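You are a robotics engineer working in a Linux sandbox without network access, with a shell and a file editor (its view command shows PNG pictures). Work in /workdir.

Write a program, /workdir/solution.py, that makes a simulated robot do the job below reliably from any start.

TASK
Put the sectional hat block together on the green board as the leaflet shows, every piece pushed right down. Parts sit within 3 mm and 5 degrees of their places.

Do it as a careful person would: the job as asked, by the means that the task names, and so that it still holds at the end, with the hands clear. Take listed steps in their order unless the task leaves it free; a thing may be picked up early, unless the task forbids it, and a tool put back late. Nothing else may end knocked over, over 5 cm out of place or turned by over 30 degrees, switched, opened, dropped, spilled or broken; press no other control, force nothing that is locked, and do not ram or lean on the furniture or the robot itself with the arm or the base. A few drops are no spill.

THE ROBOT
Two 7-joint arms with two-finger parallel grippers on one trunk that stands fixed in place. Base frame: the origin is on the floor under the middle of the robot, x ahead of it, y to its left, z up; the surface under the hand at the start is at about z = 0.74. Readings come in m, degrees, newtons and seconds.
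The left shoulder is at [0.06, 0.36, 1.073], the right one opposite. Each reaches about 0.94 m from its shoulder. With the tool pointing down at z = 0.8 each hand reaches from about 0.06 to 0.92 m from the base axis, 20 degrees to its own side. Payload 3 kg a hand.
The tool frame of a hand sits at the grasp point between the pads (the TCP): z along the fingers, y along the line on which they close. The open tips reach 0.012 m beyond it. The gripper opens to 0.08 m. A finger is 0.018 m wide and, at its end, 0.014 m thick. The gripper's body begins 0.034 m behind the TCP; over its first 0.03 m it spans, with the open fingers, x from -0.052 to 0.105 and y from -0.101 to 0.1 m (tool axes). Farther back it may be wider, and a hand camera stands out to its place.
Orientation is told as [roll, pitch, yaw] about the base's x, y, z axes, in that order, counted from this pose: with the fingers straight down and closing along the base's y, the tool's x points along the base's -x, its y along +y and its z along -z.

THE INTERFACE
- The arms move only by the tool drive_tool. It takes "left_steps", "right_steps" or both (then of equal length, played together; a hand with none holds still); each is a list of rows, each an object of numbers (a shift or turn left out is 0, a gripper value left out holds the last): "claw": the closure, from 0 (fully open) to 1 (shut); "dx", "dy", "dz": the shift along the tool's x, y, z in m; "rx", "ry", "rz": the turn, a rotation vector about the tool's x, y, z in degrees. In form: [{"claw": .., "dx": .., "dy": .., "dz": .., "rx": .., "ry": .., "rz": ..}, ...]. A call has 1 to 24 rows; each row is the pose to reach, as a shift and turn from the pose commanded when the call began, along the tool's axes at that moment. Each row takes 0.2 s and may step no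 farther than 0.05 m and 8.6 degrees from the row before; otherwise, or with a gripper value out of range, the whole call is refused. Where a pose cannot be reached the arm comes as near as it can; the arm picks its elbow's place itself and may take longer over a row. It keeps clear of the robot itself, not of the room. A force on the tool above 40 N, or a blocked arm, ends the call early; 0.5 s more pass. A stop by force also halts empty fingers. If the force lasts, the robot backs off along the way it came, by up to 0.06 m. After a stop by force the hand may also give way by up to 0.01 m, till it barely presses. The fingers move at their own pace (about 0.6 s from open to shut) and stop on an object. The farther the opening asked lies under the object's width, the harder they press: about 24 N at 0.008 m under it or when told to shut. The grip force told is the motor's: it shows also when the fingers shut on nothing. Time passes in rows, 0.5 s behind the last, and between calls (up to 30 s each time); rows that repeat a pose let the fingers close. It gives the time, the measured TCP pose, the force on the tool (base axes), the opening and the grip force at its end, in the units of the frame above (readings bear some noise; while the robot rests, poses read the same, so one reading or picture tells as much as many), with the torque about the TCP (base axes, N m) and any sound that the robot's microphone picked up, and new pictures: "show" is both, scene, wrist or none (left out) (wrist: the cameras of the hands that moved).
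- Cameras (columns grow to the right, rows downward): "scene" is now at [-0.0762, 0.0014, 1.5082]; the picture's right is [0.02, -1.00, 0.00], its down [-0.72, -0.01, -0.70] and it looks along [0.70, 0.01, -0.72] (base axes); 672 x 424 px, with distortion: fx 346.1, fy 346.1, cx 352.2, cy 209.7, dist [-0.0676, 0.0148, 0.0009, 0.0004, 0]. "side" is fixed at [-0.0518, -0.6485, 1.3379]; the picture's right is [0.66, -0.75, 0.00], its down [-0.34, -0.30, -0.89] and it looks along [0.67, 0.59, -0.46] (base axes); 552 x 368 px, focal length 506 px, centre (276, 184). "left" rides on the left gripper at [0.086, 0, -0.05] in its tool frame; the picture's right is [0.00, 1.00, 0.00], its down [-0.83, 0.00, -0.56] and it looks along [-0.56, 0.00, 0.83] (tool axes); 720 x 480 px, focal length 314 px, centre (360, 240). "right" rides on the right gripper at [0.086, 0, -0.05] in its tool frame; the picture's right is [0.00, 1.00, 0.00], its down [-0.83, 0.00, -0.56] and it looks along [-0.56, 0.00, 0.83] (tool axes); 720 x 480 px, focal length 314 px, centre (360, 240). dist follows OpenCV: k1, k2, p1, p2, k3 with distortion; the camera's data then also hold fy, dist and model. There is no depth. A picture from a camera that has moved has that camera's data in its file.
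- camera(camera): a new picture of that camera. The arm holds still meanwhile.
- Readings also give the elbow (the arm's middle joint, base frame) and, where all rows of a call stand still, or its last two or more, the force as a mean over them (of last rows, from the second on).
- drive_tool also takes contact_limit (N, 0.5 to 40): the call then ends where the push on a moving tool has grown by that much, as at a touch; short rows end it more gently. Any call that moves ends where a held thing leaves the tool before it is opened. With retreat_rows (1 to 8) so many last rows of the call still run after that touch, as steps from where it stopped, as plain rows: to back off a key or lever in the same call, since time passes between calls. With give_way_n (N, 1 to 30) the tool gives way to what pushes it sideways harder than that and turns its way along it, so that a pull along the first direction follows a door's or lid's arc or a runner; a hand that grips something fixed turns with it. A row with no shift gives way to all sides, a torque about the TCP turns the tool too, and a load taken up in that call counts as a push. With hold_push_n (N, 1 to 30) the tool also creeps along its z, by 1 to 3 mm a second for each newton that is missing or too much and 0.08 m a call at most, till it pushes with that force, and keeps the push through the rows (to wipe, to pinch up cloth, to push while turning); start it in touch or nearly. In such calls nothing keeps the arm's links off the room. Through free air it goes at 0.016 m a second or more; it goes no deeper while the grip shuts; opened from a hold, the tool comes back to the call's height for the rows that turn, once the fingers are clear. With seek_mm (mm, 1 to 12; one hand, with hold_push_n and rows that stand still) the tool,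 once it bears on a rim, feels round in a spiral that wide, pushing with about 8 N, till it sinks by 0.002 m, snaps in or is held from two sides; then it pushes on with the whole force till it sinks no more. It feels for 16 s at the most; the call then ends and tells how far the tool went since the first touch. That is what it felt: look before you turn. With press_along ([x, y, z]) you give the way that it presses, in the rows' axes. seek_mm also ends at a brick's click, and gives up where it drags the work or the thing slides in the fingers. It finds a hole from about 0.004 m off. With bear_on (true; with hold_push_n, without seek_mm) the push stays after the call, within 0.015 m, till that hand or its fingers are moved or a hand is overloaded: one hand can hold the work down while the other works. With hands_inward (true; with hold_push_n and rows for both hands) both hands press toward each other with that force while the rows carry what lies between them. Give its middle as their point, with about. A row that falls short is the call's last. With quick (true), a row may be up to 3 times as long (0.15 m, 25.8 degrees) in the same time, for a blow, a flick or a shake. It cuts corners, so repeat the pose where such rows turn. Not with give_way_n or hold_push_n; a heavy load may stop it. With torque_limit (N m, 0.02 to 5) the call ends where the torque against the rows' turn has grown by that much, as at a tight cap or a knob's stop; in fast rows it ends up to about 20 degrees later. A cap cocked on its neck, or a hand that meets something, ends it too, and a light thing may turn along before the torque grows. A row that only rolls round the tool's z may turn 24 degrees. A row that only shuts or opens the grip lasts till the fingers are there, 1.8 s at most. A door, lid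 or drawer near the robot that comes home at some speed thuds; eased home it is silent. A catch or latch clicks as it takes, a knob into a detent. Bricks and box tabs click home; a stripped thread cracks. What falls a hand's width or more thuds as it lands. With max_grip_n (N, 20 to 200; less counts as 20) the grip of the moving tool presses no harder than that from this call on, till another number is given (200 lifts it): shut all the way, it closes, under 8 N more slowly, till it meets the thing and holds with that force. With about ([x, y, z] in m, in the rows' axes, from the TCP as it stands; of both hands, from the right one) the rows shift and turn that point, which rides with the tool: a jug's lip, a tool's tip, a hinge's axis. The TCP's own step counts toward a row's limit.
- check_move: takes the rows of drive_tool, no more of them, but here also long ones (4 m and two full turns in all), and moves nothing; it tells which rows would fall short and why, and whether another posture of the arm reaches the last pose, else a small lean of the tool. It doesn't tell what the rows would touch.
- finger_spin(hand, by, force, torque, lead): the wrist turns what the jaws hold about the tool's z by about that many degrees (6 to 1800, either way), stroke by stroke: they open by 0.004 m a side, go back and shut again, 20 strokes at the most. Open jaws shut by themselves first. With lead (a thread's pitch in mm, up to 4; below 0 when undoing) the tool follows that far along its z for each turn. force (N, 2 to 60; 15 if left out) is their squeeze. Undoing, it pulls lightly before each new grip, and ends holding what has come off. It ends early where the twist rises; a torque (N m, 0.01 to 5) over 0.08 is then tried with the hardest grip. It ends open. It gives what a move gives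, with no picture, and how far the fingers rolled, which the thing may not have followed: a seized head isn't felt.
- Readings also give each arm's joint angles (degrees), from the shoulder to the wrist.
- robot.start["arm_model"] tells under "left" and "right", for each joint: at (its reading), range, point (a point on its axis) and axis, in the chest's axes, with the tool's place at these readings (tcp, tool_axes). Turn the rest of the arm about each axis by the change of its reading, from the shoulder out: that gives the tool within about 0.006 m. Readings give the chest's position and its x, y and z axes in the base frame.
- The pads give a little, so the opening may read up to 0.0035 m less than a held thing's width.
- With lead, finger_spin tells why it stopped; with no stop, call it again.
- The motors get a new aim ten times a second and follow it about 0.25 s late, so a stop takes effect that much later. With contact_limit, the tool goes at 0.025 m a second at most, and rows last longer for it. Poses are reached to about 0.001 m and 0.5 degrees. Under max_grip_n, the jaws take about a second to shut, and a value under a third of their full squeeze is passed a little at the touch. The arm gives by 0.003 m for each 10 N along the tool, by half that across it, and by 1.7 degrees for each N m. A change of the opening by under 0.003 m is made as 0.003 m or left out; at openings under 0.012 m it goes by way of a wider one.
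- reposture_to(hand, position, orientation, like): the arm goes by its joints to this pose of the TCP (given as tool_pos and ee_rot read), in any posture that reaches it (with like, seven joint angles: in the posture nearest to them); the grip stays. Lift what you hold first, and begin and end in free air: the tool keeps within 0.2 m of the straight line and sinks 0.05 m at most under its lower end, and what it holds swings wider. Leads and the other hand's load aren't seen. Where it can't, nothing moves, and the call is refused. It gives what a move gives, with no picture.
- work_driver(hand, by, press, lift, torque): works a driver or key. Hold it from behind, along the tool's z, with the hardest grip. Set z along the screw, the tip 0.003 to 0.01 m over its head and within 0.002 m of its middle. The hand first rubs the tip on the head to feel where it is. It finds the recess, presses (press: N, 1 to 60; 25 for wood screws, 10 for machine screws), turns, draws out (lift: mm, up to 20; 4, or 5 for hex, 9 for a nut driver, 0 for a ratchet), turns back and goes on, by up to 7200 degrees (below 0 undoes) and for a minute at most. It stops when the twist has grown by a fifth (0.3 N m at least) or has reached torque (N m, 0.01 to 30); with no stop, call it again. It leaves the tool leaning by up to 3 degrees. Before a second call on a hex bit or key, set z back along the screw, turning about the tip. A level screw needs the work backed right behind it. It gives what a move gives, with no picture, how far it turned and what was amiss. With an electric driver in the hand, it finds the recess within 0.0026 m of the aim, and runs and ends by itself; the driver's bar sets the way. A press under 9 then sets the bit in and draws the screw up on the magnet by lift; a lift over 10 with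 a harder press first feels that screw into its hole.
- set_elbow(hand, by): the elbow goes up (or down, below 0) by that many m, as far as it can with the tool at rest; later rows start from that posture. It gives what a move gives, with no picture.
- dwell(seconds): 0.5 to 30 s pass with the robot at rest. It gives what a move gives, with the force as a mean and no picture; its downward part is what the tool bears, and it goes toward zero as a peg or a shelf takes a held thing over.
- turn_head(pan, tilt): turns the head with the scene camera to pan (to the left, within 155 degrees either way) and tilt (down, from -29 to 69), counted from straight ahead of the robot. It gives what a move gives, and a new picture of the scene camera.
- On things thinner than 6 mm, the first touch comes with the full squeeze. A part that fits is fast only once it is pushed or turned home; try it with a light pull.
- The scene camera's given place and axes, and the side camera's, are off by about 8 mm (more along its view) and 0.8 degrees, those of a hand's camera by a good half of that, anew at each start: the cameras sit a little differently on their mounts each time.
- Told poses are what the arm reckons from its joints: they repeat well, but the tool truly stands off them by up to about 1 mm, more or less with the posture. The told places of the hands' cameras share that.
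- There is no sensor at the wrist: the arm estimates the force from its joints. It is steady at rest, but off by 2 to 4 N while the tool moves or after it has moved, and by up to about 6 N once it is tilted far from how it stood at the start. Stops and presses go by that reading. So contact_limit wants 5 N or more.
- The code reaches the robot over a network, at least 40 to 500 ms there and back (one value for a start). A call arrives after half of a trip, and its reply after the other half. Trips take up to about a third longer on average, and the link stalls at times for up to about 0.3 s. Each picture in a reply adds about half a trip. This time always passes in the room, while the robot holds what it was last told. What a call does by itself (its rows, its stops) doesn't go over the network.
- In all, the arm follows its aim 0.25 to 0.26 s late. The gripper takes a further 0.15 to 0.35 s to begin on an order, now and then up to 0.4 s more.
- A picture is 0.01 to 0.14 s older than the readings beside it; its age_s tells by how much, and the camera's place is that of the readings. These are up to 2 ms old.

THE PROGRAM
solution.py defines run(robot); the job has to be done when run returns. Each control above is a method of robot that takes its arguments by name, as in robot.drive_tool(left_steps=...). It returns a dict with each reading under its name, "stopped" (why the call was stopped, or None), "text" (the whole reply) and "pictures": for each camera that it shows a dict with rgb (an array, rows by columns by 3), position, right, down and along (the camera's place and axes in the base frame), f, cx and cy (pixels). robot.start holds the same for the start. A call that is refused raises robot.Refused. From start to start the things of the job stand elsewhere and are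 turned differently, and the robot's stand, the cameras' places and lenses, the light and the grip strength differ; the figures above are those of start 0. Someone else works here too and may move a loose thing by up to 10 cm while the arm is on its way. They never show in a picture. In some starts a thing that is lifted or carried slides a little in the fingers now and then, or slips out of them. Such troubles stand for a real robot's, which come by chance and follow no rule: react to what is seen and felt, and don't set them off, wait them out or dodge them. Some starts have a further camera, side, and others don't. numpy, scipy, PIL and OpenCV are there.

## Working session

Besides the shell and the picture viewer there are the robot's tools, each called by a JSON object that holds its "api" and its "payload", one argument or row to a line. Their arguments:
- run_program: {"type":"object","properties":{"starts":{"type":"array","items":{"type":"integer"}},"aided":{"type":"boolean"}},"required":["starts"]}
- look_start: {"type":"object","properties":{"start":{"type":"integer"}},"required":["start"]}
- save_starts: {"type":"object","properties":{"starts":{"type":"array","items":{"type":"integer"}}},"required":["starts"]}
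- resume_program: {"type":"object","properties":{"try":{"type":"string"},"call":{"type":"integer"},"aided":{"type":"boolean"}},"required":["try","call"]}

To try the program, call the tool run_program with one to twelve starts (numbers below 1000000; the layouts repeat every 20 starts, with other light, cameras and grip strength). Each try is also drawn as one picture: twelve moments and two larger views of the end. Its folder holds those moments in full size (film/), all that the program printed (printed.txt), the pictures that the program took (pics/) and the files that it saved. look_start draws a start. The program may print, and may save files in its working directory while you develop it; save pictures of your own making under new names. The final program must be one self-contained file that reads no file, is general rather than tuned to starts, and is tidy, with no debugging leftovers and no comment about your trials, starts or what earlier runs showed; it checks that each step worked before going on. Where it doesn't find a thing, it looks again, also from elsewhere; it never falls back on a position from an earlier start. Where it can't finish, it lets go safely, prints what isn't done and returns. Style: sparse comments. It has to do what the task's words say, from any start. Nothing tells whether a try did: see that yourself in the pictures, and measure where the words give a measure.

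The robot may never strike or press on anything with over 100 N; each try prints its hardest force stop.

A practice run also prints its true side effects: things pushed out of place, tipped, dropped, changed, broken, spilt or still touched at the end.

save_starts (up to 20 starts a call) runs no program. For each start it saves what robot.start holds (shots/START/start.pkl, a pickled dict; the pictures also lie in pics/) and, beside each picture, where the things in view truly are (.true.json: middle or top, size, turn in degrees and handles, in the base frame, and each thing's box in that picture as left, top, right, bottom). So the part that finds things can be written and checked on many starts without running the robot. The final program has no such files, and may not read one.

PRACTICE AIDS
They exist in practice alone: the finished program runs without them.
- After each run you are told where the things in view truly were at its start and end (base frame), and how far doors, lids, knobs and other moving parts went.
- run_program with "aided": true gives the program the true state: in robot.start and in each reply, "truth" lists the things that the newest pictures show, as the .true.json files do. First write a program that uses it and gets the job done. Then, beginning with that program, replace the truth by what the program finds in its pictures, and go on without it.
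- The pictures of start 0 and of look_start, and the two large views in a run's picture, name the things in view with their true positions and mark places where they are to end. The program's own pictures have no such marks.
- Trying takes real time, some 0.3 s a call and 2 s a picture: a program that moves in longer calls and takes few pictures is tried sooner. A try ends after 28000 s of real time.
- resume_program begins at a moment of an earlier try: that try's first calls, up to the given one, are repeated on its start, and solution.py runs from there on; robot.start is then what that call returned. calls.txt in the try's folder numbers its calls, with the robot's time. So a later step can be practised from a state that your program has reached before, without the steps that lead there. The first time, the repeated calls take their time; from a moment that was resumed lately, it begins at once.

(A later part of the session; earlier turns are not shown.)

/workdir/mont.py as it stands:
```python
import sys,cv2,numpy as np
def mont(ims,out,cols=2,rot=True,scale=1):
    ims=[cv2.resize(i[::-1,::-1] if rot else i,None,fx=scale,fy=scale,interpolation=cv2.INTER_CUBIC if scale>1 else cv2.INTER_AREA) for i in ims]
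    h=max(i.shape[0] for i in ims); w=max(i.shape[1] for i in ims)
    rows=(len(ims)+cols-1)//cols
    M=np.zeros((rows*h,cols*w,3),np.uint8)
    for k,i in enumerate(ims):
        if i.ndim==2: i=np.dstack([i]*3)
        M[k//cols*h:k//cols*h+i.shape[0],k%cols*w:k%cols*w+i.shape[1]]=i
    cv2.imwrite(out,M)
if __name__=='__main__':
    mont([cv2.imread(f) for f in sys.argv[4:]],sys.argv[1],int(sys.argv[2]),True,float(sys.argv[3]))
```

{"api": "run_program", "payload": {
  "starts": [2,6,12,13,14,15],
  "aided": true
}}

```text
start 2: the program ran to its end; ended at 580 s after 341 calls; force stops 0; side effects: none; picture: runs/023_start2/film.png
truly, at the start (base frame, m): long brim piece middle [0.632, 0.058, 0.752], turned 0.0 degrees; short brim piece middle [0.685, 0.138, 0.752], turned 90.0 degrees; crown end piece middle [0.559, -0.337, 0.777], turned -91.0 degrees; crown side piece middle [0.695, -0.323, 0.777], turned -86.0 degrees; sizing slip middle [0.594, -0.535, 0.782], turned -111.0 degrees; long brim piece middle [0.643, 0.232, 0.752], turned 2.0 degrees; short brim piece middle [0.613, 0.324, 0.752], turned 84.0 degrees; crown end piece middle [0.584, -0.433, 0.777], turned -77.0 degrees; crown side piece middle [0.717, -0.595, 0.777], turned -153.0 degrees; sizing slip middle [0.582, -0.569, 0.782], turned -111.0 degrees; crown wedge middle [0.702, -0.425, 0.777], turned -100.0 degrees; leaflet middle [0.883, 0.085, 0.873], turned -90.0 degrees
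truly, at the end (base frame, m): long brim piece middle [0.728, -0.13, 0.77], turned -90.0 degrees; short brim piece middle [0.642, -0.227, 0.77], turned -91.0 degrees; crown end piece middle [0.643, -0.189, 0.795], turned -90.0 degrees; crown side piece middle [0.689, -0.13, 0.795], turned -90.0 degrees; sizing slip middle [0.594, -0.535, 0.782], turned -111.0 degrees; long brim piece middle [0.557, -0.13, 0.77], turned 90.0 degrees; short brim piece middle [0.643, -0.033, 0.77], turned 90.0 degrees; crown end piece middle [0.642, -0.071, 0.795], turned 90.0 degrees; crown side piece middle [0.657, -0.64, 0.777], turned -157.0 degrees; sizing slip middle [0.582, -0.569, 0.782], turned -111.0 degrees; crown wedge middle [0.702, -0.425, 0.777], turned -100.0 degrees; red felt flower middle [0.555, 0.515, 0.746], turned -90.0 degrees; yellow felt flower middle [0.555, 0.43, 0.746], turned -67.0 degrees; leaflet middle [0.876, -0.42, 0.873], turned 90.0 degrees; pink felt flower middle [0.64, 0.515, 0.746], turned -44.0 degrees; blue felt flower middle [0.64, 0.43, 0.746], turned -21.0 degrees

start 6: the program ran to its end; ended at 2854 s after 1312 calls; force stops 0; side effects: none; picture: runs/023_start6/film.png
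truly, at the start (base frame, m): long brim piece middle [0.64, 0.27, 0.752], turned 0.0 degrees; short brim piece middle [0.64, 0.35, 0.752], turned 90.0 degrees; crown end piece middle [0.61, -0.143, 0.777], turned -94.0 degrees; crown side piece middle [0.732, -0.151, 0.777], turned -39.0 degrees; sizing slip middle [0.566, -0.324, 0.782], turned -95.0 degrees; long brim piece middle [0.651, 0.465, 0.752], turned 10.0 degrees; short brim piece middle [0.449, 0.44, 0.752], turned -94.0 degrees; crown end piece middle [0.5, -0.237, 0.777], turned -77.0 degrees; crown side piece middle [0.642, -0.263, 0.777], turned -100.0 degrees; sizing slip middle [0.563, -0.359, 0.782], turned -95.0 degrees; crown wedge middle [0.618, -0.427, 0.777], turned -172.0 degrees; slip holder middle [0.565, -0.342, 0.751], turned -95.0 degrees; leaflet middle [0.881, 0.278, 0.873], turned -86.0 degrees; leaflet middle [0.876, -0.22, 0.873], turned 90.0 degrees
truly, at the end (base frame, m): long brim piece middle [0.557, 0.07, 0.77], turned 90.0 degrees; short brim piece middle [0.642, -0.027, 0.77], turned -90.0 degrees; crown end piece middle [0.642, 0.011, 0.795], turned -90.0 degrees; crown side piece middle [0.596, 0.07, 0.795], turned 91.0 degrees; sizing slip middle [0.566, -0.324, 0.782], turned -95.0 degrees; long brim piece middle [0.727, 0.07, 0.77], turned -90.0 degrees; short brim piece middle [0.642, 0.167, 0.77], turned 90.0 degrees; crown end piece middle [0.642, 0.129, 0.795], turned 90.0 degrees; crown side piece middle [0.689, 0.07, 0.795], turned -90.0 degrees; sizing slip middle [0.563, -0.359, 0.782], turned -95.0 degrees; crown wedge middle [0.678, -0.564, 0.669], turned 150.0 degrees; yellow felt flower middle [0.555, 0.63, 0.746], turned -67.0 degrees; red felt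 flower middle [0.555, 0.715, 0.746], turned -90.0 degrees; blue felt flower middle [0.64, 0.63, 0.746], turned -21.0 degrees; pink felt flower middle [0.64, 0.715, 0.746], turned -44.0 degrees; slip holder middle [0.565, -0.342, 0.751], turned -95.0 degrees
truly, parts that move: iron heat dial turns from 0 (shut) to 270 (open) degrees: 0 at the start, 0 to 0 on the way, 0 at the end

start 12: the program ran to its end; ended at 577 s after 362 calls; force stops 0; side effects: none; picture: runs/023_start12/film.png
truly, at the start (base frame, m): long brim piece middle [0.727, 0.216, 0.752], turned 0.0 degrees; short brim piece middle [0.69, 0.3, 0.752], turned 90.0 degrees; crown end piece middle [0.616, -0.178, 0.777], turned -98.0 degrees; crown side piece middle [0.766, -0.197, 0.777], turned -120.0 degrees; sizing slip middle [0.622, -0.356, 0.782], turned -73.0 degrees; long brim piece middle [0.675, 0.386, 0.752], turned -4.0 degrees; short brim piece middle [0.731, 0.49, 0.752], turned 94.0 degrees; crown end piece middle [0.587, -0.281, 0.777], turned -92.0 degrees; crown side piece middle [0.759, -0.332, 0.777], turned -64.0 degrees; sizing slip middle [0.632, -0.391, 0.782], turned -73.0 degrees; crown wedge middle [0.774, -0.417, 0.777], turned 118.0 degrees; slip holder middle [0.627, -0.373, 0.751], turned -73.0 degrees
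truly, at the end (base frame, m): long brim piece middle [0.606, 0.02, 0.77], turned 90.0 degrees; short brim piece middle [0.692, -0.077, 0.77], turned -90.0 degrees; crown end piece middle [0.692, -0.04, 0.795], turned -90.0 degrees; crown side piece middle [0.739, 0.02, 0.795], turned -90.0 degrees; sizing slip middle [0.691, -0.007, 0.795], turned -90.0 degrees; long brim piece middle [0.777, 0.02, 0.77], turned -90.0 degrees; short brim piece middle [0.692, 0.117, 0.77], turned 90.0 degrees; crown end piece middle [0.692, 0.079, 0.795], turned 90.0 degrees; crown side piece middle [0.645, 0.02, 0.795], turned 90.0 degrees; sizing slip middle [0.691, 0.046, 0.795], turned 90.0 degrees; crown wedge middle [0.692, 0.02, 0.795], turned 90.0 degrees; yellow felt flower middle [0.605, 0.58, 0.746], turned -67.0 degrees; slip holder middle [0.627, -0.373, 0.751], turned -73.0 degrees; red felt flower middle [0.605, 0.665, 0.746], turned -90.0 degrees; blue felt flower middle [0.69, 0.58, 0.746], turned -21.0 degrees
truly, parts that move: iron heat dial turns from 0 (shut) to 270 (open) degrees: 0 at the start, 0 to 0 on the way, 0 at the end

start 13: the program ran to its end; ended at 597 s after 374 calls; force stops 0; side effects: none; picture: runs/023_start13/film.png
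truly, at the start (base frame, m): long brim piece middle [0.647, 0.214, 0.752], turned 4.0 degrees; short brim piece middle [0.69, 0.3, 0.752], turned 90.0 degrees; crown end piece middle [0.61, -0.18, 0.777], turned -89.0 degrees; crown side piece middle [0.771, -0.182, 0.777], turned -59.0 degrees; sizing slip middle [0.66, -0.376, 0.782], turned -117.0 degrees; long brim piece middle [0.69, 0.38, 0.752], turned 0.0 degrees; short brim piece middle [0.651, 0.478, 0.752], turned 81.0 degrees; crown end piece middle [0.625, -0.263, 0.777], turned 85.0 degrees; crown side piece middle [0.782, -0.423, 0.777], turned -15.0 degrees; sizing slip middle [0.644, -0.408, 0.782], turned -117.0 degrees; crown wedge middle [0.775, -0.275, 0.777], turned 26.0 degrees; slip holder middle [0.652, -0.392, 0.751], turned -117.0 degrees; leaflet middle [0.936, 0.214, 0.873], turned -88.0 degrees
truly, at the end (base frame, m): long brim piece middle [0.777, 0.02, 0.77], turned -91.0 degrees; short brim piece middle [0.692, 0.117, 0.77], turned 90.0 degrees; crown end piece middle [0.692, -0.039, 0.795], turned -90.0 degrees; crown side piece middle [0.645, 0.02, 0.795], turned 90.0 degrees; sizing slip middle [0.692, 0.047, 0.795], turned 90.0 degrees; long brim piece middle [0.606, 0.02, 0.77], turned 90.0 degrees; short brim piece middle [0.692, -0.077, 0.77], turned -90.0 degrees; crown end piece middle [0.692, 0.079, 0.795], turned 90.0 degrees; crown side piece middle [0.739, 0.02, 0.795], turned -90.0 degrees; sizing slip middle [0.693, -0.006, 0.795], turned -90.0 degrees; crown wedge middle [0.692, 0.021, 0.795], turned 90.0 degrees; yellow felt flower middle [0.605, 0.58, 0.746], turned -67.0 degrees; slip holder middle [0.652, -0.392, 0.751], turned -117.0 degrees; red felt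 flower middle [0.605, 0.665, 0.746], turned -90.0 degrees; blue felt flower middle [0.69, 0.58, 0.746], turned -21.0 degrees
truly, parts that move: iron heat dial turns from 0 (shut) to 270 (open) degrees: 0 at the start, 0 to 0 on the way, 0 at the end

start 14: the program ran to its end; ended at 333 s after 168 calls; force stops 0; side effects: none; picture: runs/023_start14/film.png
truly, at the start (base frame, m): long brim piece middle [0.571, 0.11, 0.752], turned 0.0 degrees; short brim piece middle [0.59, 0.2, 0.752], turned 90.0 degrees; crown end piece middle [0.538, -0.292, 0.777], turned -98.0 degrees; crown side piece middle [0.662, -0.263, 0.777], turned -88.0 degrees; sizing slip middle [0.435, -0.483, 0.782], turned -101.0 degrees; long brim piece middle [0.59, 0.28, 0.752], turned 0.0 degrees; short brim piece middle [0.553, 0.381, 0.752], turned -83.0 degrees; crown end piece middle [0.52, -0.401, 0.777], turned -91.0 degrees; crown side piece middle [0.588, -0.472, 0.777], turned -92.0 degrees; sizing slip middle [0.428, -0.518, 0.782], turned -101.0 degrees; crown wedge middle [0.644, -0.396, 0.777], turned 36.0 degrees; slip holder middle [0.431, -0.501, 0.751], turned -101.0 degrees; leaflet middle [0.847, 0.079, 0.873], turned -91.0 degrees; leaflet middle [0.826, -0.37, 0.873], turned 90.0 degrees
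truly, at the end (base frame, m): long brim piece middle [0.507, -0.08, 0.77], turned 90.0 degrees; short brim piece middle [0.59, 0.2, 0.752], turned 90.0 degrees; crown end piece middle [0.538, -0.292, 0.777], turned -98.0 degrees; crown side piece middle [0.662, -0.263, 0.777], turned -88.0 degrees; sizing slip middle [0.435, -0.483, 0.782], turned -101.0 degrees; long brim piece middle [0.583, 0.256, 0.752], turned 10.0 degrees; short brim piece middle [0.553, 0.381, 0.752], turned -83.0 degrees; crown end piece middle [0.52, -0.401, 0.777], turned -91.0 degrees; crown side piece middle [0.588, -0.472, 0.777], turned -92.0 degrees; sizing slip middle [0.428, -0.518, 0.782], turned -101.0 degrees; crown wedge middle [0.644, -0.396, 0.777], turned 36.0 degrees; yellow felt flower middle [0.505, 0.48, 0.746], turned -67.0 degrees; red felt flower middle [0.505, 0.565, 0.746], turned -90.0 degrees; blue felt flower middle [0.59, 0.48, 0.746], turned -21.0 degrees; pink felt flower middle [0.59, 0.565, 0.746], turned -44.0 degrees; leaflet middle [0.826, -0.37, 0.873], turned 90.0 degrees

start 15: the program ran to its end; ended at 928 s after 497 calls; force stops 0; side effects: none; picture: runs/023_start15/film.png
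truly, at the start (base frame, m): long brim piece middle [0.733, 0.213, 0.752], turned -2.0 degrees; short brim piece middle [0.74, 0.3, 0.752], turned 90.0 degrees; crown end piece middle [0.639, -0.178, 0.777], turned -111.0 degrees; crown side piece middle [0.789, -0.176, 0.777], turned -71.0 degrees; sizing slip middle [0.715, -0.402, 0.782], turned -67.0 degrees; long brim piece middle [0.74, 0.38, 0.752], turned 0.0 degrees; short brim piece middle [0.637, 0.478, 0.752], turned 81.0 degrees; crown end piece middle [0.64, -0.287, 0.777], turned -91.0 degrees; crown side piece middle [0.825, -0.355, 0.777], turned -90.0 degrees; sizing slip middle [0.729, -0.435, 0.782], turned -67.0 degrees; crown wedge middle [0.757, -0.287, 0.777], turned -73.0 degrees; leaflet middle [0.991, 0.217, 0.873], turned -93.0 degrees; slip holder middle [0.722, -0.418, 0.751], turned -67.0 degrees
truly, at the end (base frame, m): long brim piece middle [0.657, 0.02, 0.77], turned 90.0 degrees; short brim piece middle [0.742, -0.077, 0.77], turned -90.0 degrees; crown end piece middle [0.742, 0.08, 0.795], turned 90.0 degrees; crown side piece middle [0.696, 0.02, 0.795], turned 90.0 degrees; sizing slip middle [0.744, 0.047, 0.795], turned 90.0 degrees; long brim piece middle [0.828, 0.02, 0.77], turned -90.0 degrees; short brim piece middle [0.743, 0.117, 0.77], turned 90.0 degrees; crown end piece middle [0.743, -0.039, 0.795], turned -90.0 degrees; crown side piece middle [0.789, 0.02, 0.795], turned -90.0 degrees; sizing slip middle [0.721, -0.221, 0.743], turned 66.0 degrees; crown wedge middle [0.743, 0.02, 0.795], turned 90.0 degrees; leaflet middle [0.991, 0.217, 0.873], turned -93.0 degrees
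truly, parts that move: iron heat dial turns from 0 (shut) to 270 (open) degrees: 0 at the start, 0 to 0 on the way, 0 at the end
```

```bash
cd /workdir; for s in 2 6 14 15; do echo "=== $s"; grep -E "TROUBLE|SLID|stop:|text:|failed|forget|cpu|push|==|short:" runs/023_start$s/log.txt | cut -c1-220 | head -60; done
```

```text
=== 2
[33]    short: right hand out of reach, approached as far as the arm can: row 1
[36]    short: right hand out of reach, approached as far as the arm can: row 1
[49] == long brim piece seat 180 left cost 0.0 G [10, 0, 16] ax 0 tool [-178, 0, 0] skew 0  from (643.0 232.3 740.0) yaw 92.2 tilt 0.0 0.0
[51]    short: right hand out of reach, approached as far as the arm can: row 1
[76] == long brim piece seat 0 left cost 5.0 G [2, 43, 16] ax 0 tool [21, -18, 0] skew 0  from (633.4 58.1 740.0) yaw 90.4 tilt 0.0 -0.0
[78]    short: left hand out of reach, approached as far as the arm can: row 1
[102] == short brim piece seat 90 left cost 0.0 G [12, 0, 16] ax 0 tool [-5, 0, 0] skew 0  from (612.2 324.0 739.9) yaw 85.0 tilt 0.0 -0.0
[128] == short brim piece seat -90 right cost 2.7 G [11, -9, 22] ax 0 tool [-6, -24, 0] skew 0  from (685.5 138.5 739.9) yaw 90.6 tilt 0.0 0.0
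[130]    short: left hand out of reach, approached as far as the arm can: row 1
[133]    short: right hand out of reach, approached as far as the arm can: row 1
[146]    short: right hand out of reach, approached as far as the arm can: row 1
[148]   held [0.3, -0.1, 0.1, -0.0, -0.3, 0.0] 0.09 [1.1, -0.1, 0.8, -0.2, -5.0, -0.4] 0.38 SLID
[152]    stop: stopped in row 9 (right hand): the force on the tool changed by as much as was asked; the commanded pose now lies on the row's line, as far along as t
[158]    stop: stopped in row 9 (right hand): the force on the tool changed by as much as was asked; the commanded pose now lies on the row's line, as far along as t
[159]    stop: stopped in row 2 (right hand): it sank and bears again, or is held from two sides; the commanded pose is now the measured one
[159]    text: ['the right tool went since the first touch: [-0.0021, 0.0019, -0.021]']
[168] == crown end piece seat -90 right cost 0.2 G [0, 0, 52] ax 0 tool [-1, 0, 0] skew 0  from (559.6 -337.7 740.3) yaw -91.3 tilt -0.0 -0.0
[181]    go failed: at [559.0, -336.0, 847.0] [-1.0, 0.0, 0.0] goal [559.0, -336.0, 847.0] [-1.0, 0.0, 0.0] strain 0.0 0.0 [22.3, 15.9, -18.4, 137.3, 10.9, 28.2, -3.9]
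[181] TROUBLE the crown end piece slipped out of the fingers
[182]    stop: stopped in row 1 (right hand): the held thing left the tool; the commanded pose is now the measured one
[182]    go failed: at [559.0, -336.0, 850.0] [-1.0, 0.0, 0.0] goal [559.0, -336.0, 870.0] [-1.0, 0.0, 0.0] strain 0.0 8.0 [22.4, 15.4, -18.6, 137.4, 10.6, 28.5, -3.6]
[182] TROUBLE the right hand did not get through: stopped in row 1 (right hand): the held thing left the tool; the commanded pose is now the measured one
[193] == crown end piece seat -90 right cost 0.2 G [0, 0, 52] ax 0 tool [2, 0, 0] skew 0  from (568.6 -332.7 740.2) yaw -88.0 tilt 0.0 -0.0
[217] == crown end piece seat 90 right cost 0.2 G [0, 0, 52] ax 0 tool [13, 0, 0] skew 0  from (584.6 -433.8 740.4) yaw -77.4 tilt -0.0 -0.1
[242] == crown side piece seat 0 right cost 0.0 G [2, 0, 52] ax 0 tool [94, 0, 0] skew 0  from (694.7 -323.7 739.9) yaw 3.7 tilt 0.0 -0.0
[266] == crown side piece seat None right cost 5.7 G [-7, 0, 60] ax 1 tool [-63, -12, 0] skew 0  from (717.4 -595.2 740.2) yaw -63.3 tilt -0.0 -0.0
[269]    short: right hand out of reach, approached as far as the arm can: row 1
[273] TROUBLE the crown side piece is no longer in its place
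[288] TROUBLE no crown side piece is where a hand can take it
[294]    short: right hand out of reach, approached as far as the arm can: row 1
[299] TROUBLE no crown side piece is where a hand can take it
[309] TROUBLE no crown side piece is where a hand can take it
[315]    short: right hand out of reach, approached as far as the arm can: row 1
[320] TROUBLE no crown side piece is where a hand can take it
[330] TROUBLE no crown side piece is where a hand can take it
[336]    short: right hand out of reach, approached as far as the arm can: row 1
[341] TROUBLE no crown side piece is where a hand can take it
[341] cpu 60.303299624 seated 7
=== 6
[34]    short: right hand out of reach, approached as far as the arm can: row 1
[47] == long brim piece seat 180 left cost 0.2 G [10, 0, 16] ax 0 tool [-180, 0, 0] skew 0  from (642.2 270.9 739.5) yaw 90.0 tilt 0.0 0.0
[73] == long brim piece seat 0 left cost 5.5 G [-2, 53, 16] ax 0 tool [36, -12, 0] skew 0  from (652.3 466.3 739.7) yaw 100.5 tilt -0.0 0.0
[98] == short brim piece seat 90 left cost 0.0 G [12, 0, 16] ax 0 tool [-4, 0, 0] skew 0  from (450.2 440.4 739.7) yaw -94.3 tilt 0.0 -0.0
[112]    short: left hand out of reach, approached as far as the arm can: row 1
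[124] == short brim piece seat -90 left cost 1.4 G [12, 0, 25] ax 0 tool [0, 0, 0] skew 0  from (641.7 350.7 739.6) yaw 90.2 tilt -0.0 0.0
[139]    short: left hand out of reach, approached as far as the arm can: row 1
[141]   held [0.9, -0.1, -0.0, 0.3, -0.5, -0.2] 0.33 [1.8, -0.1, 2.5, -0.1, -0.4, -1.6] 0.58 SLID
[145]    stop: stopped in row 9 (left hand): the force on the tool changed by as much as was asked; the commanded pose now lies on the row's line, as far along as th
[151]    stop: stopped in row 9 (left hand): the force on the tool changed by as much as was asked; the commanded pose now lies on the row's line, as far along as th
[152]    stop: stopped in row 2 (left hand): it sank and bears again, or is held from two sides; the commanded pose is now the measured one
[152]    text: ['the left tool went since the first touch: [-0.0011, 0.0018, -0.0201]']
[161] == crown end piece seat 90 right cost 0.2 G [0, 0, 52] ax 0 tool [13, 0, 0] skew 0  from (501.1 -235.7 740.1) yaw -77.3 tilt 0.0 -0.0
[178]    short: right hand out of reach, approached as far as the arm can: row 1
[191] == crown end piece seat -90 right cost 0.2 G [0, 0, 52] ax 0 tool [-4, 0, 0] skew 0  from (610.8 -143.3 740.2) yaw -94.3 tilt 0.0 -0.0
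[208]    stop: stopped in row 13 (right hand): the force on the tool changed by as much as was asked; the commanded pose now lies on the row's line, as far along as 
[214]    stop: stopped in row 13 (right hand): the force on the tool changed by as much as was asked; the commanded pose now lies on the row's line, as far along as 
[215]    text: ['the right tool went since the first touch: [-0.0007, -0.0008, -0.0006]']
[224] == crown side piece seat 180 right cost 0.0 G [2, 0, 52] ax 0 tool [-39, 0, 0] skew 0  from (732.2 -152.5 739.9) yaw 51.5 tilt 0.0 -0.0
[242]    stop: stopped in row 11 (right hand): the force on the tool changed by as much as was asked; the commanded pose now lies on the row's line, as far along as 
[250] == crown side piece seat 0 right cost 0.0 G [2, 0, 52] ax 0 tool [79, 0, 0] skew 0  from (641.4 -263.2 740.1) yaw -10.6 tilt 0.0 -0.0
[274] == crown wedge seat 0 right cost 4.3 G [0, 0, 74] ax 1 tool [98, -6, 0] skew 0  from (616.6 -426.5 740.1) yaw -82.2 tilt -0.0 -0.0
[285]    stop: stopped in row 5 (right hand): the held thing left the tool; the commanded pose is now the measured one
[285]    go failed: at [616.0, -427.0, 906.0] [97.0, -6.0, 0.0] goal [617.0, -426.0, 920.0] [97.0, -6.0, 0.0] strain 0.0 0.0 [-11.0, 16.1, 3.1, 123.5, 7.1, 42.2, -110.5]
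[285] TROUBLE the crown wedge slipped out of the fingers
[313]    short: right hand out of reach, approached as far as the arm can: row 1
[316]    short: right hand out of reach, approached as far as the arm can: row 1
[321]    short: right hand out of reach, approached as far as the arm can: row 1
[324]    short: right hand out of reach, approached as far as the arm can: row 1
[346]    short: left hand out of reach, approached as far as the arm can: row 1
[367]    short: left hand out of reach, approached as far as the arm can: row 1
[402] TROUBLE no crown wedge is where a hand can take it
[408]    short: left hand out of reach, approached as far as the arm can: row 1
[427]    short: left hand out of reach, approached as far as the arm can: row 1
[437]    short: right hand out of reach, approached as far as the arm can: row 1
[440]    short: right hand out of reach, approached as far as the arm can: row 1
[452]    short: left hand out of reach, approached as far as the arm can: row 1
[474]    short: right hand out of reach, approached as far as the arm can: row 1
[479]    short: right hand out of reach, approached as far as the arm can: row 1
[494]    short: right hand out of reach, approached as far as the arm can: row 1
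[506]    short: left hand out of reach, approached as far as the arm can: row 1
[508]    short: right hand out of reach, approached as far as the arm can: row 1
[515]    short: right hand out of reach, approached as far as the arm can: row 1
[518]    short: right hand out of reach, approached as far as the arm can: row 1
[530] TROUBLE no crown wedge is where a hand can take it
[536]    short: left hand out of reach, approached as far as the arm can: row 1
[564]    short: right hand out of reach, approached as far as the arm can: row 1
[569]    short: right hand out of reach, approached as far as the arm can: row 1
[576]    short: right hand out of reach, approached as far as the arm can: row 1
[580]    short: left hand out of reach, approached as far as the arm can: row 1
[602]    short: right hand out of reach, approached as far as the arm can: row 1
[607]    short: right hand out of reach, approached as far as the arm can: row 1
[622]    short: right hand out of reach, approached as far as the arm can: row 1
[634]    short: left hand out of reach, approached as far as the arm can: row 1
[636]    short: right hand out of reach, approached as far as the arm can: row 1
[643]    short: right hand out of reach, approached as far as the arm can: row 1
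[646]    short: right hand out of reach, approached as far as the arm can: row 1
[654]    short: left hand out of reach, approached as far as the arm can: row 1
[659] TROUBLE no crown wedge is where a hand can take it
[665]    short: left hand out of reach, approached as far as the arm can: row 1
=== 14
[13]    short: left hand out of reach, approached as far as the arm can: row 1
[33]    short: right hand out of reach, approached as far as the arm can: row 1
[48] == long brim piece seat 180 left cost 0.0 G [10, 0, 16] ax 0 tool [-180, 0, 0] skew 0  from (570.4 109.9 739.7) yaw 89.6 tilt -0.0 0.0
[50]    short: right hand out of reach, approached as far as the arm can: row 1
[75] == long brim piece seat 0 left cost 5.0 G [2, 43, 16] ax 0 tool [20, -18, 0] skew 0  from (589.6 280.1 739.8) yaw 90.0 tilt 0.0 -0.0
[77]    short: left hand out of reach, approached as far as the arm can: row 1
[88]    go failed: at [547.0, 282.0, 806.0] [20.0, -18.0, 0.0] goal [547.0, 282.0, 806.0] [20.0, -18.0, 0.0] strain 0.0 0.0 [39.2, 23.5, -27.5, 146.3, -6.0, -2.1, 41.6]
[88] TROUBLE the long brim piece slipped out of the fingers
[89]    stop: stopped in row 1 (left hand): the held thing left the tool; the commanded pose is now the measured one
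[89]    go failed: at [547.0, 282.0, 807.0] [20.0, -18.0, 0.0] goal [547.0, 282.0, 870.0] [21.0, -18.0, 0.0] strain 0.0 8.0 [39.3, 23.3, -27.6, 146.4, -6.0, -1.9, 41.6]
[89] TROUBLE the left hand did not get through: stopped in row 1 (left hand): the held thing left the tool; the commanded pose is now the measured one
[100]    short: left hand out of reach, approached as far as the arm can: row 1
[101] TROUBLE no long brim piece is where a hand can take it
[104]    short: right hand out of reach, approached as far as the arm can: row 1
[109]    short: right hand out of reach, approached as far as the arm can: row 1
[114] TROUBLE no long brim piece is where a hand can take it
[120]    short: right hand out of reach, approached as far as the arm can: row 1
[125] TROUBLE no long brim piece is where a hand can take it
[135] TROUBLE no long brim piece is where a hand can take it
[141]    short: right hand out of reach, approached as far as the arm can: row 1
[146] TROUBLE no long brim piece is where a hand can take it
[152]    short: right hand out of reach, approached as far as the arm can: row 1
[157] TROUBLE no long brim piece is where a hand can take it
[163]    short: right hand out of reach, approached as far as the arm can: row 1
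[168] TROUBLE no long brim piece is where a hand can take it
[168] cpu 48.243384302 seated 1
=== 15
[13]    short: left hand out of reach, approached as far as the arm can: row 1
[47] == long brim piece seat 180 left cost 0.1 G [10, 0, 16] ax 0 tool [-183, 0, 0] skew 0  from (733.4 213.1 740.0) yaw 87.4 tilt 0.0 0.0
[73] == long brim piece seat 0 left cost 7.1 G [-2, 53, 16] ax 0 tool [26, -18, 0] skew 0  from (739.8 379.9 740.1) yaw 90.1 tilt 0.0 -0.0
[75]    short: left hand out of reach, approached as far as the arm can: row 1
[86]    short: left hand out of reach, approached as far as the arm can: row 1
[91]    stop: stopped in row 8 (left hand): the force on the tool changed by as much as was asked; the commanded pose now lies on the row's line, as far along as th
[93]   held [0.5, -0.2, 0.8, -0.1, -1.5, -0.1] 0.23 [0.7, -0.1, -0.5, 0.1, -7.2, -0.4] 0.73 SLID
[97]    stop: stopped in row 6 (left hand): the force on the tool changed by as much as was asked; the commanded pose now lies on the row's line, as far along as th
[98]    stop: stopped in row 2 (left hand): it sank and bears again, or is held from two sides; the commanded pose is now the measured one
[98]    text: ['the left tool went since the first touch: [0.0002, -0.0003, -0.0014]']
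[107] == short brim piece seat 90 left cost 0.0 G [12, 0, 16] ax 0 tool [-9, 0, 0] skew 0  from (636.5 477.4 740.0) yaw 81.0 tilt -0.0 -0.0
[132] == short brim piece seat -90 left cost 2.9 G [11, 9, 22] ax 0 tool [-173, -24, 0] skew 0  from (740.1 299.5 740.0) yaw 90.1 tilt 0.0 0.0
[135]    short: left hand out of reach, approached as far as the arm can: row 1
[148]    short: left hand out of reach, approached as far as the arm can: row 1
[161] == crown end piece seat -90 right cost 0.2 G [0, 0, 52] ax 0 tool [0, 0, 0] skew 0  from (640.1 -286.2 740.2) yaw -90.4 tilt -0.0 -0.1
[164]    short: left hand out of reach, approached as far as the arm can: row 1
[176]    short: right hand out of reach, approached as far as the arm can: row 1
[189] == crown end piece seat 90 left cost 0.4 G [0, 0, 52] ax 0 tool [-20, -6, 0] skew 0  from (638.7 -177.4 740.1) yaw -110.4 tilt -0.0 -0.0
[206]    short: left hand out of reach, approached as far as the arm can: row 1
[219] == crown side piece seat 180 right cost 0.4 G [2, 0, 52] ax 0 tool [-71, 6, 0] skew 0  from (788.2 -175.6 739.9) yaw 19.3 tilt 0.0 -0.0
[232]    stop: stopped in row 2 (right hand): the held thing left the tool; the commanded pose is now the measured one
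[232]    go failed: at [790.0, -175.0, 846.0] [-71.0, 6.0, 0.0] goal [790.0, -175.0, 846.0] [-71.0, 6.0, 0.0] strain 0.3 0.3 [6.7, 53.2, 9.3, 71.1, -1.8, 56.5, 84.4]
[232] TROUBLE the crown side piece slipped out of the fingers
[241]    short: right hand out of reach, approached as far as the arm can: row 1
[244] == crown side piece seat 180 right cost 0.1 G [2, 0, 57] ax 0 tool [-59, 0, 0] skew 0  from (791.7 -166.5 739.9) yaw 30.5 tilt 0.0 -0.0
[270] == crown side piece seat None right cost 6.8 G [1, 0, 52] ax 1 tool [0, 0, 0] skew 0  from (824.6 -354.2 739.7) yaw 0.1 tilt 0.0 -0.0
[282]    stop: stopped in row 12 (right hand): the held thing left the tool; the commanded pose is now the measured one
[282]    go failed: at [646.0, -132.0, 878.0] [-0.0, 0.0, -0.0] goal [522.0, 20.0, 879.0] [0.0, 0.0, -0.0] strain 0.0 0.0 [17.0, 28.1, 4.5, 109.5, -3.1, 42.6, 23.5]
[282] TROUBLE the crown side piece slipped out of the fingers
[292] == crown side piece seat None right cost 28.0 G [1, 0, 18] ax 1 tool [2, 0, -3] skew 0 AIR (420.0 -30.8 846.0) yaw 90.0 tilt -0.0 51.0 from (668.0 -171.9 767.7) yaw -0.9 tilt -5.0 89.8
[305]    short: right hand out of reach, approached as far as the arm can: row 1
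[308]    short: left hand out of reach, approached as far as the arm can: row 1
[319]    short: right hand out of reach, approached as far as the arm can: row 1
[321]    short: right hand out of reach, approached as far as the arm can: row 1
[324]    short: left hand out of reach, approached as far as the arm can: row 1
[330] == crown side piece seat 0 left cost 1.7 G [2, 8, 57] ax 0 tool [-90, -18, 0] skew 0  from (522.1 20.7 740.0) yaw 0.0 tilt 0.0 0.0
[350]    short: left hand out of reach, approached as far as the arm can: row 1
[355] == crown wedge seat 0 right cost 4.3 G [0, 0, 74] ax 1 tool [17, 6, 0] skew 0  from (757.4 -286.0 739.8) yaw -162.9 tilt -0.0 0.0
[357]    short: left hand out of reach, approached as far as the arm can: row 1
[371]    short: right hand out of reach, approached as far as the arm can: row 1
[383] == sizing slip seat 90 right cost 4.2 G [0, 30, 76] ax 0 tool [23, 0, 0] skew 0  from (715.3 -401.0 744.9) yaw -66.6 tilt 0.0 0.0
[412] == sizing slip seat -90 right cost 5.6 G [0, -30, 76] ax 0 tool [23, -12, 0] skew 0  from (729.6 -434.1 744.8) yaw -66.7 tilt 0.0 -0.0
[425]    stop: stopped in row 10 (right hand): the held thing left the tool; the commanded pose is now the measured one
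[425]    text: ['heard: thud']
[425]    go failed: at [708.0, -209.0, 922.0] [11.0, -12.0, 0.0] goal [712.0, -7.0, 922.0] [-0.0, -12.0, 0.0] strain 0.0 0.0 [22.0, 25.5, -9.2, 110.5, 6.4, 32.6, -1.9]
[425] TROUBLE the sizing slip slipped out of the fingers
[435] TROUBLE no sizing slip is where a hand can take it
[446]    short: left hand out of reach, approached as far as the arm can: row 1
[449] TROUBLE no sizing slip is where a hand can take it
[461] TROUBLE no sizing slip is where a hand can take it
[473] TROUBLE no sizing slip is where a hand can take it
[485] TROUBLE no sizing slip is where a hand can take it
[497] TROUBLE no sizing slip is where a hand can take it
[497] cpu 57.75248998 seated 10
```

```bash
cd /workdir; sed -n '/^\[88\]/,/^\[115\]/p' runs/023_start14/log.txt | cut -c1-200; echo; sed -n '/^\[266\]/,/^\[300\]/p' runs/023_start2/log.txt | cut -c1-200; echo;  sed -n '/^\[425\]/,/^\[450\]/p' runs/023_start15/log.txt | cut -c1-200; cat dev.py show.py t_p2.py
```

```text
[88]    go failed: at [547.0, 282.0, 806.0] [20.0, -18.0, 0.0] goal [547.0, 282.0, 806.0] [20.0, -18.0, 0.0] strain 0.0 0.0 [39.2, 23.5, -27.5, 146.3, -6.0, -2.1, 41.6]
[88] TROUBLE the long brim piece slipped out of the fingers
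[89]    stop: stopped in row 1 (left hand): the held thing left the tool; the commanded pose is now the measured one
[89]    go failed: at [547.0, 282.0, 807.0] [20.0, -18.0, 0.0] goal [547.0, 282.0, 870.0] [21.0, -18.0, 0.0] strain 0.0 8.0 [39.3, 23.3, -27.6, 146.4, -6.0, -1.9, 41.6]
[89] TROUBLE the left hand did not get through: stopped in row 1 (left hand): the held thing left the tool; the commanded pose is now the measured one
[100]    short: left hand out of reach, approached as far as the arm can: row 1
[101]   found long brim piece (581.9 256.0 739.7) yaw 99.4 tilt 0.0 -0.0 0.88 d [-1.1, -0.0, -0.3] yaw -0.6 tilt 0/0.0
[101] TROUBLE no long brim piece is where a hand can take it
[104]    short: right hand out of reach, approached as far as the arm can: row 1
[109]    short: right hand out of reach, approached as far as the arm can: row 1
[114] TROUBLE no long brim piece is where a hand can take it
[120]    short: right hand out of reach, approached as far as the arm can: row 1
[125] TROUBLE no long brim piece is where a hand can take it
[135] TROUBLE no long brim piece is where a hand can take it
[141]    short: right hand out of reach, approached as far as the arm can: row 1
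[146] TROUBLE no long brim piece is where a hand can take it
[152]    short: right hand out of reach, approached as far as the arm can: row 1
[157] TROUBLE no long brim piece is where a hand can take it
[163]    short: right hand out of reach, approached as far as the arm can: row 1
[168] TROUBLE no long brim piece is where a hand can take it
[168] cpu 48.243384302 seated 1

[266]   inspect [0.0, -0.1, 0.0, 0.0, 0.0, -0.2] 0.51
[266]     seated truth d [-0.5, -0.2, 0.3] yaw -0.1 tilt 0/0.0
[266] == crown side piece seat None right cost 5.7 G [-7, 0, 60] ax 1 tool [-63, -12, 0] skew 0  from (717.4 -595.2 740.2) yaw -63.3 tilt -0.0 -0.0
[269]    short: right hand out of reach, approached as far as the arm can: row 1
[271]   pre [-1.2, 0.9, 0.1, -0.0, -0.0, 0.2] 0.95
[273]   pre [-1.2, 0.9, 0.1, -0.0, -0.0, 0.2] 0.01
[273] TROUBLE the crown side piece is no longer in its place
[288]   found crown side piece (656.8 -638.9 739.8) yaw -66.7 tilt 0.0 -0.0 0.69 d [-0.2, 1.1, 0.3] yaw 0.3 tilt 0/0.0
[288] TROUBLE no crown side piece is where a hand can take it
[294]    short: right hand out of reach, approached as far as the arm can: row 1
[299] TROUBLE no crown side piece is where a hand can take it
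[309] TROUBLE no crown side piece is where a hand can take it
[315]    short: right hand out of reach, approached as far as the arm can: row 1
[320] TROUBLE no crown side piece is where a hand can take it
[330] TROUBLE no crown side piece is where a hand can take it
[336]    short: right hand out of reach, approached as far as the arm can: row 1
[341] TROUBLE no crown side piece is where a hand can take it
[341] cpu 60.303299624 seated 7

[425]    stop: stopped in row 10 (right hand): the held thing left the tool; the commanded pose is now the measured one
[425]    text: ['heard: thud']
[425]    go failed: at [708.0, -209.0, 922.0] [11.0, -12.0, 0.0] goal [712.0, -7.0, 922.0] [-0.0, -12.0, 0.0] strain 0.0 0.0 [22.0, 25.5, -9.2, 110.5, 6.4, 32.6, -1.9]
[425] TROUBLE the sizing slip slipped out of the fingers
[435]   found sizing slip (728.1 -257.5 740.6) yaw 100.6 tilt 1.3 88.8 0.73 d [0.7, 0.5, -1.6] yaw 34.6 tilt 90/88.8
[435] TROUBLE no sizing slip is where a hand can take it
[446]    short: left hand out of reach, approached as far as the arm can: row 1
[449] TROUBLE no sizing slip is where a hand can take it
[461] TROUBLE no sizing slip is where a hand can take it
[473] TROUBLE no sizing slip is where a hand can take it
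[485] TROUBLE no sizing slip is where a hand can take it
[497] TROUBLE no sizing slip is where a hand can take it
[497] cpu 57.75248998 seated 10
import glob,pickle,time,json
exec(''.join(open(f).read() for f in sorted(glob.glob('/workdir/src/*.py'))))
exec(open('/workdir/dbg.py').read())
from mont import mont
def load_view(run,s):
    base=s['file'][:-4]
    j=json.load(open(base+'.json'));j['rgb']=cv2.imread(base+'.png')[...,::-1]
    v=View(j,s['mount'],s.get('balance',1.0));v.tool=s['tool'];v.truth=s['truth'];v.meta=s
    for c in finger_corners(s['opening']): v.solids.append((hull_planes(c+0.0015*np.sign(c-c.mean(0))),v.tool))
    v.fingers=finger_mask(v,s['opening'])
    return v
def finger_mask(v,o):
    M=np.zeros(v.rgb.shape[:2],np.uint8)
    for c in finger_corners(o):
        cv2.fillConvexPoly(M,cv2.convexHull(v.project(apply(v.tool,c+.003*np.sign(c-c.mean(0)))).round().astype(np.int32)),1)
    return M
def shots(run):
    S=pickle.load(open(run+'/shots.pkl','rb'))
    F=[f for f in glob.glob(run+'/pics/*.png') if f.endswith(('left.png','right.png')) and '/000_' not in f]
    F.sort(key=lambda f:int(f.split('/')[-1].split('_')[0]))
    for s,f in zip(S,F[len(F)-len(S):] if len(F)>len(S) else F): s['file']=f
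    S=[s for s in S if 'file' in s]
    if 'balance' not in S[0]:
        for side in ('left','right'):
            b=[q['board'] for q in S if q['side']==side and q['board'] is not None]
            if not b: continue
            bal=table_tint([load_view(0,s) for s in S if s['side']==side and s['tag']=='find_board'],b[0])
            for s in S:
                if s['side']==side: s['balance']=bal
    return S
def R(n,st='*'): return glob.glob('/workdir/runs/%03d_start%s'%(n,st))[0]
def log(*a): print(*a)
def draw(view,items,scale=2,gamma=0.8):
    im=(255*np.clip(view.rgb[...,::-1]/255,0,1)**gamma).astype(np.uint8)
    im=cv2.resize(im,None,fx=scale,fy=scale,interpolation=cv2.INTER_CUBIC)
    for shape,pose in items:
        if shape is None: P=apply(pose,LINE_POINTS)
        elif isinstance(shape,np.ndarray): P=apply(pose,shape)
        else: P=apply(pose,shape.points[vis(shape,apply(inverse(pose),view.pose[:3,3]))])
        for u in (view.project(P)+.5)*scale-.5:
            cv2.circle(im,tuple(np.round(u*16).astype(int)),12,(255,255,0),-1,cv2.LINE_AA,4)
    return im
def all_truth(S):
    T={}
    for s in S:
        for t in s['truth'] or []:
            if t['name'] in SH and not any(t['name']==u['name'] and np.linalg.norm(np.subtract(t['centre'],u['centre']))<.01 for u in T.values()): T[len(T)]=t
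    return [Piece(SH[t['name']],truth_pose(t)) for t in T.values()]
def label_image(v,pieces):
    L=np.full(v.rgb.shape[:2],255,np.uint8)
    for k in np.argsort([-np.linalg.norm(p.pose[:3,3]-v.pose[:3,3]) for p in pieces]):
        p=pieces[k]
        if ((p.pose[:3,3]-v.pose[:3,3])@v.pose[:3,2])<.05: continue
        for part in (brim_parts(p.shape.rings.shape[1]//2) if len(p.shape.solids)>1 else [slice(None)]):
            px=v.project(apply(p.pose,p.shape.rings[:,part].reshape(-1,3)))
            cv2.fillConvexPoly(L,cv2.convexHull(px.round().astype(np.int32)),int(k))
    for c in finger_corners(v.meta['opening']):
        px=v.project(apply(v.tool,c+.003*np.sign(c-c.mean(0))));cv2.fillConvexPoly(L,cv2.convexHull(px.round().astype(np.int32)),254)
    return L

def vis(shape,eye):
    r=shape.visible(eye);return r[0] if isinstance(r,tuple) else r
exec(open('/workdir/dev.py').read())
import sys
# show.py RUN START call... (prefix o for overlays, e.g. o120)
S=shots(R(int(sys.argv[1]),sys.argv[2]));ims=[]
for a in sys.argv[3:]:
    for s in S:
        if s['call']==int(a.lstrip('o')):
            v=load_view(0,s);it=[]
            if a[0]=='o':
                if s['load']: it.append((SH[s['load'][0]],v.tool@s['load'][1]))
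                else: it+=[(SH[a],b) for a,b,c in s['pieces']]
            ims.append(draw(v,it,1.25 if len(sys.argv)<8 else .85))
            if v.truth and s['load']:
                p=v.tool@s['load'][1];print(a,fmt(p),[(t['centre'],t['yaw'],t['tilt'],t['foot_top_z']) for t in v.truth if t['name']==s['load'][0] and np.linalg.norm(np.array(t['centre'])-p[:3,3])<.1])
mont(ims,'/workdir/tmp/m.png',2 if len(ims)<5 else 3,True,1)
exec(open('dev.py').read())
import sys
class Rob: pass
def job_at(run,st,call):
    S=pickle.load(open(R(run,st)+'/shots.pkl','rb'))
    r=Rob();r.start=pickle.load(open(f'shots/{int(st)%20}/start.pkl','rb'))
    job=Job(r);s=[s for s in S if s['call']<=call][-1]
    for a in job.arms: a.board=[q['board'] for q in S if q['side']==a.side and q['board'] is not None][-1]
    job.board=job.arms[1].board
    job.pieces=[Piece(SH[a],b,c) for a,b,c in s['pieces']]
    return job
if __name__=='__main__':
  for st_,call,sh in (('6',263,WEDGE),('12',282,WEDGE),('13',226,SIDE)):
    job=job_at(22,st_,call)
    p=[p for p in job.pieces if p.shape is sh and p.seat is None][0];seat=job.open_seats(sh)[0]
    print(st_,fmt(p.pose),seat)
    for a in job.arms:
        t=pick_costs(a,job.relief(),sh,p.pose);g=seat_pose(a.board,sh,seat);q=place_costs(a,job.relief(p),sh,g,sh.drop)
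        print(a.side,'pick',np.isfinite(t).sum(),t.min(),'place',np.isfinite(q).sum(),q.min(), release_height(job.relief(p),g@sh.grasps,sh.widths).min())
```

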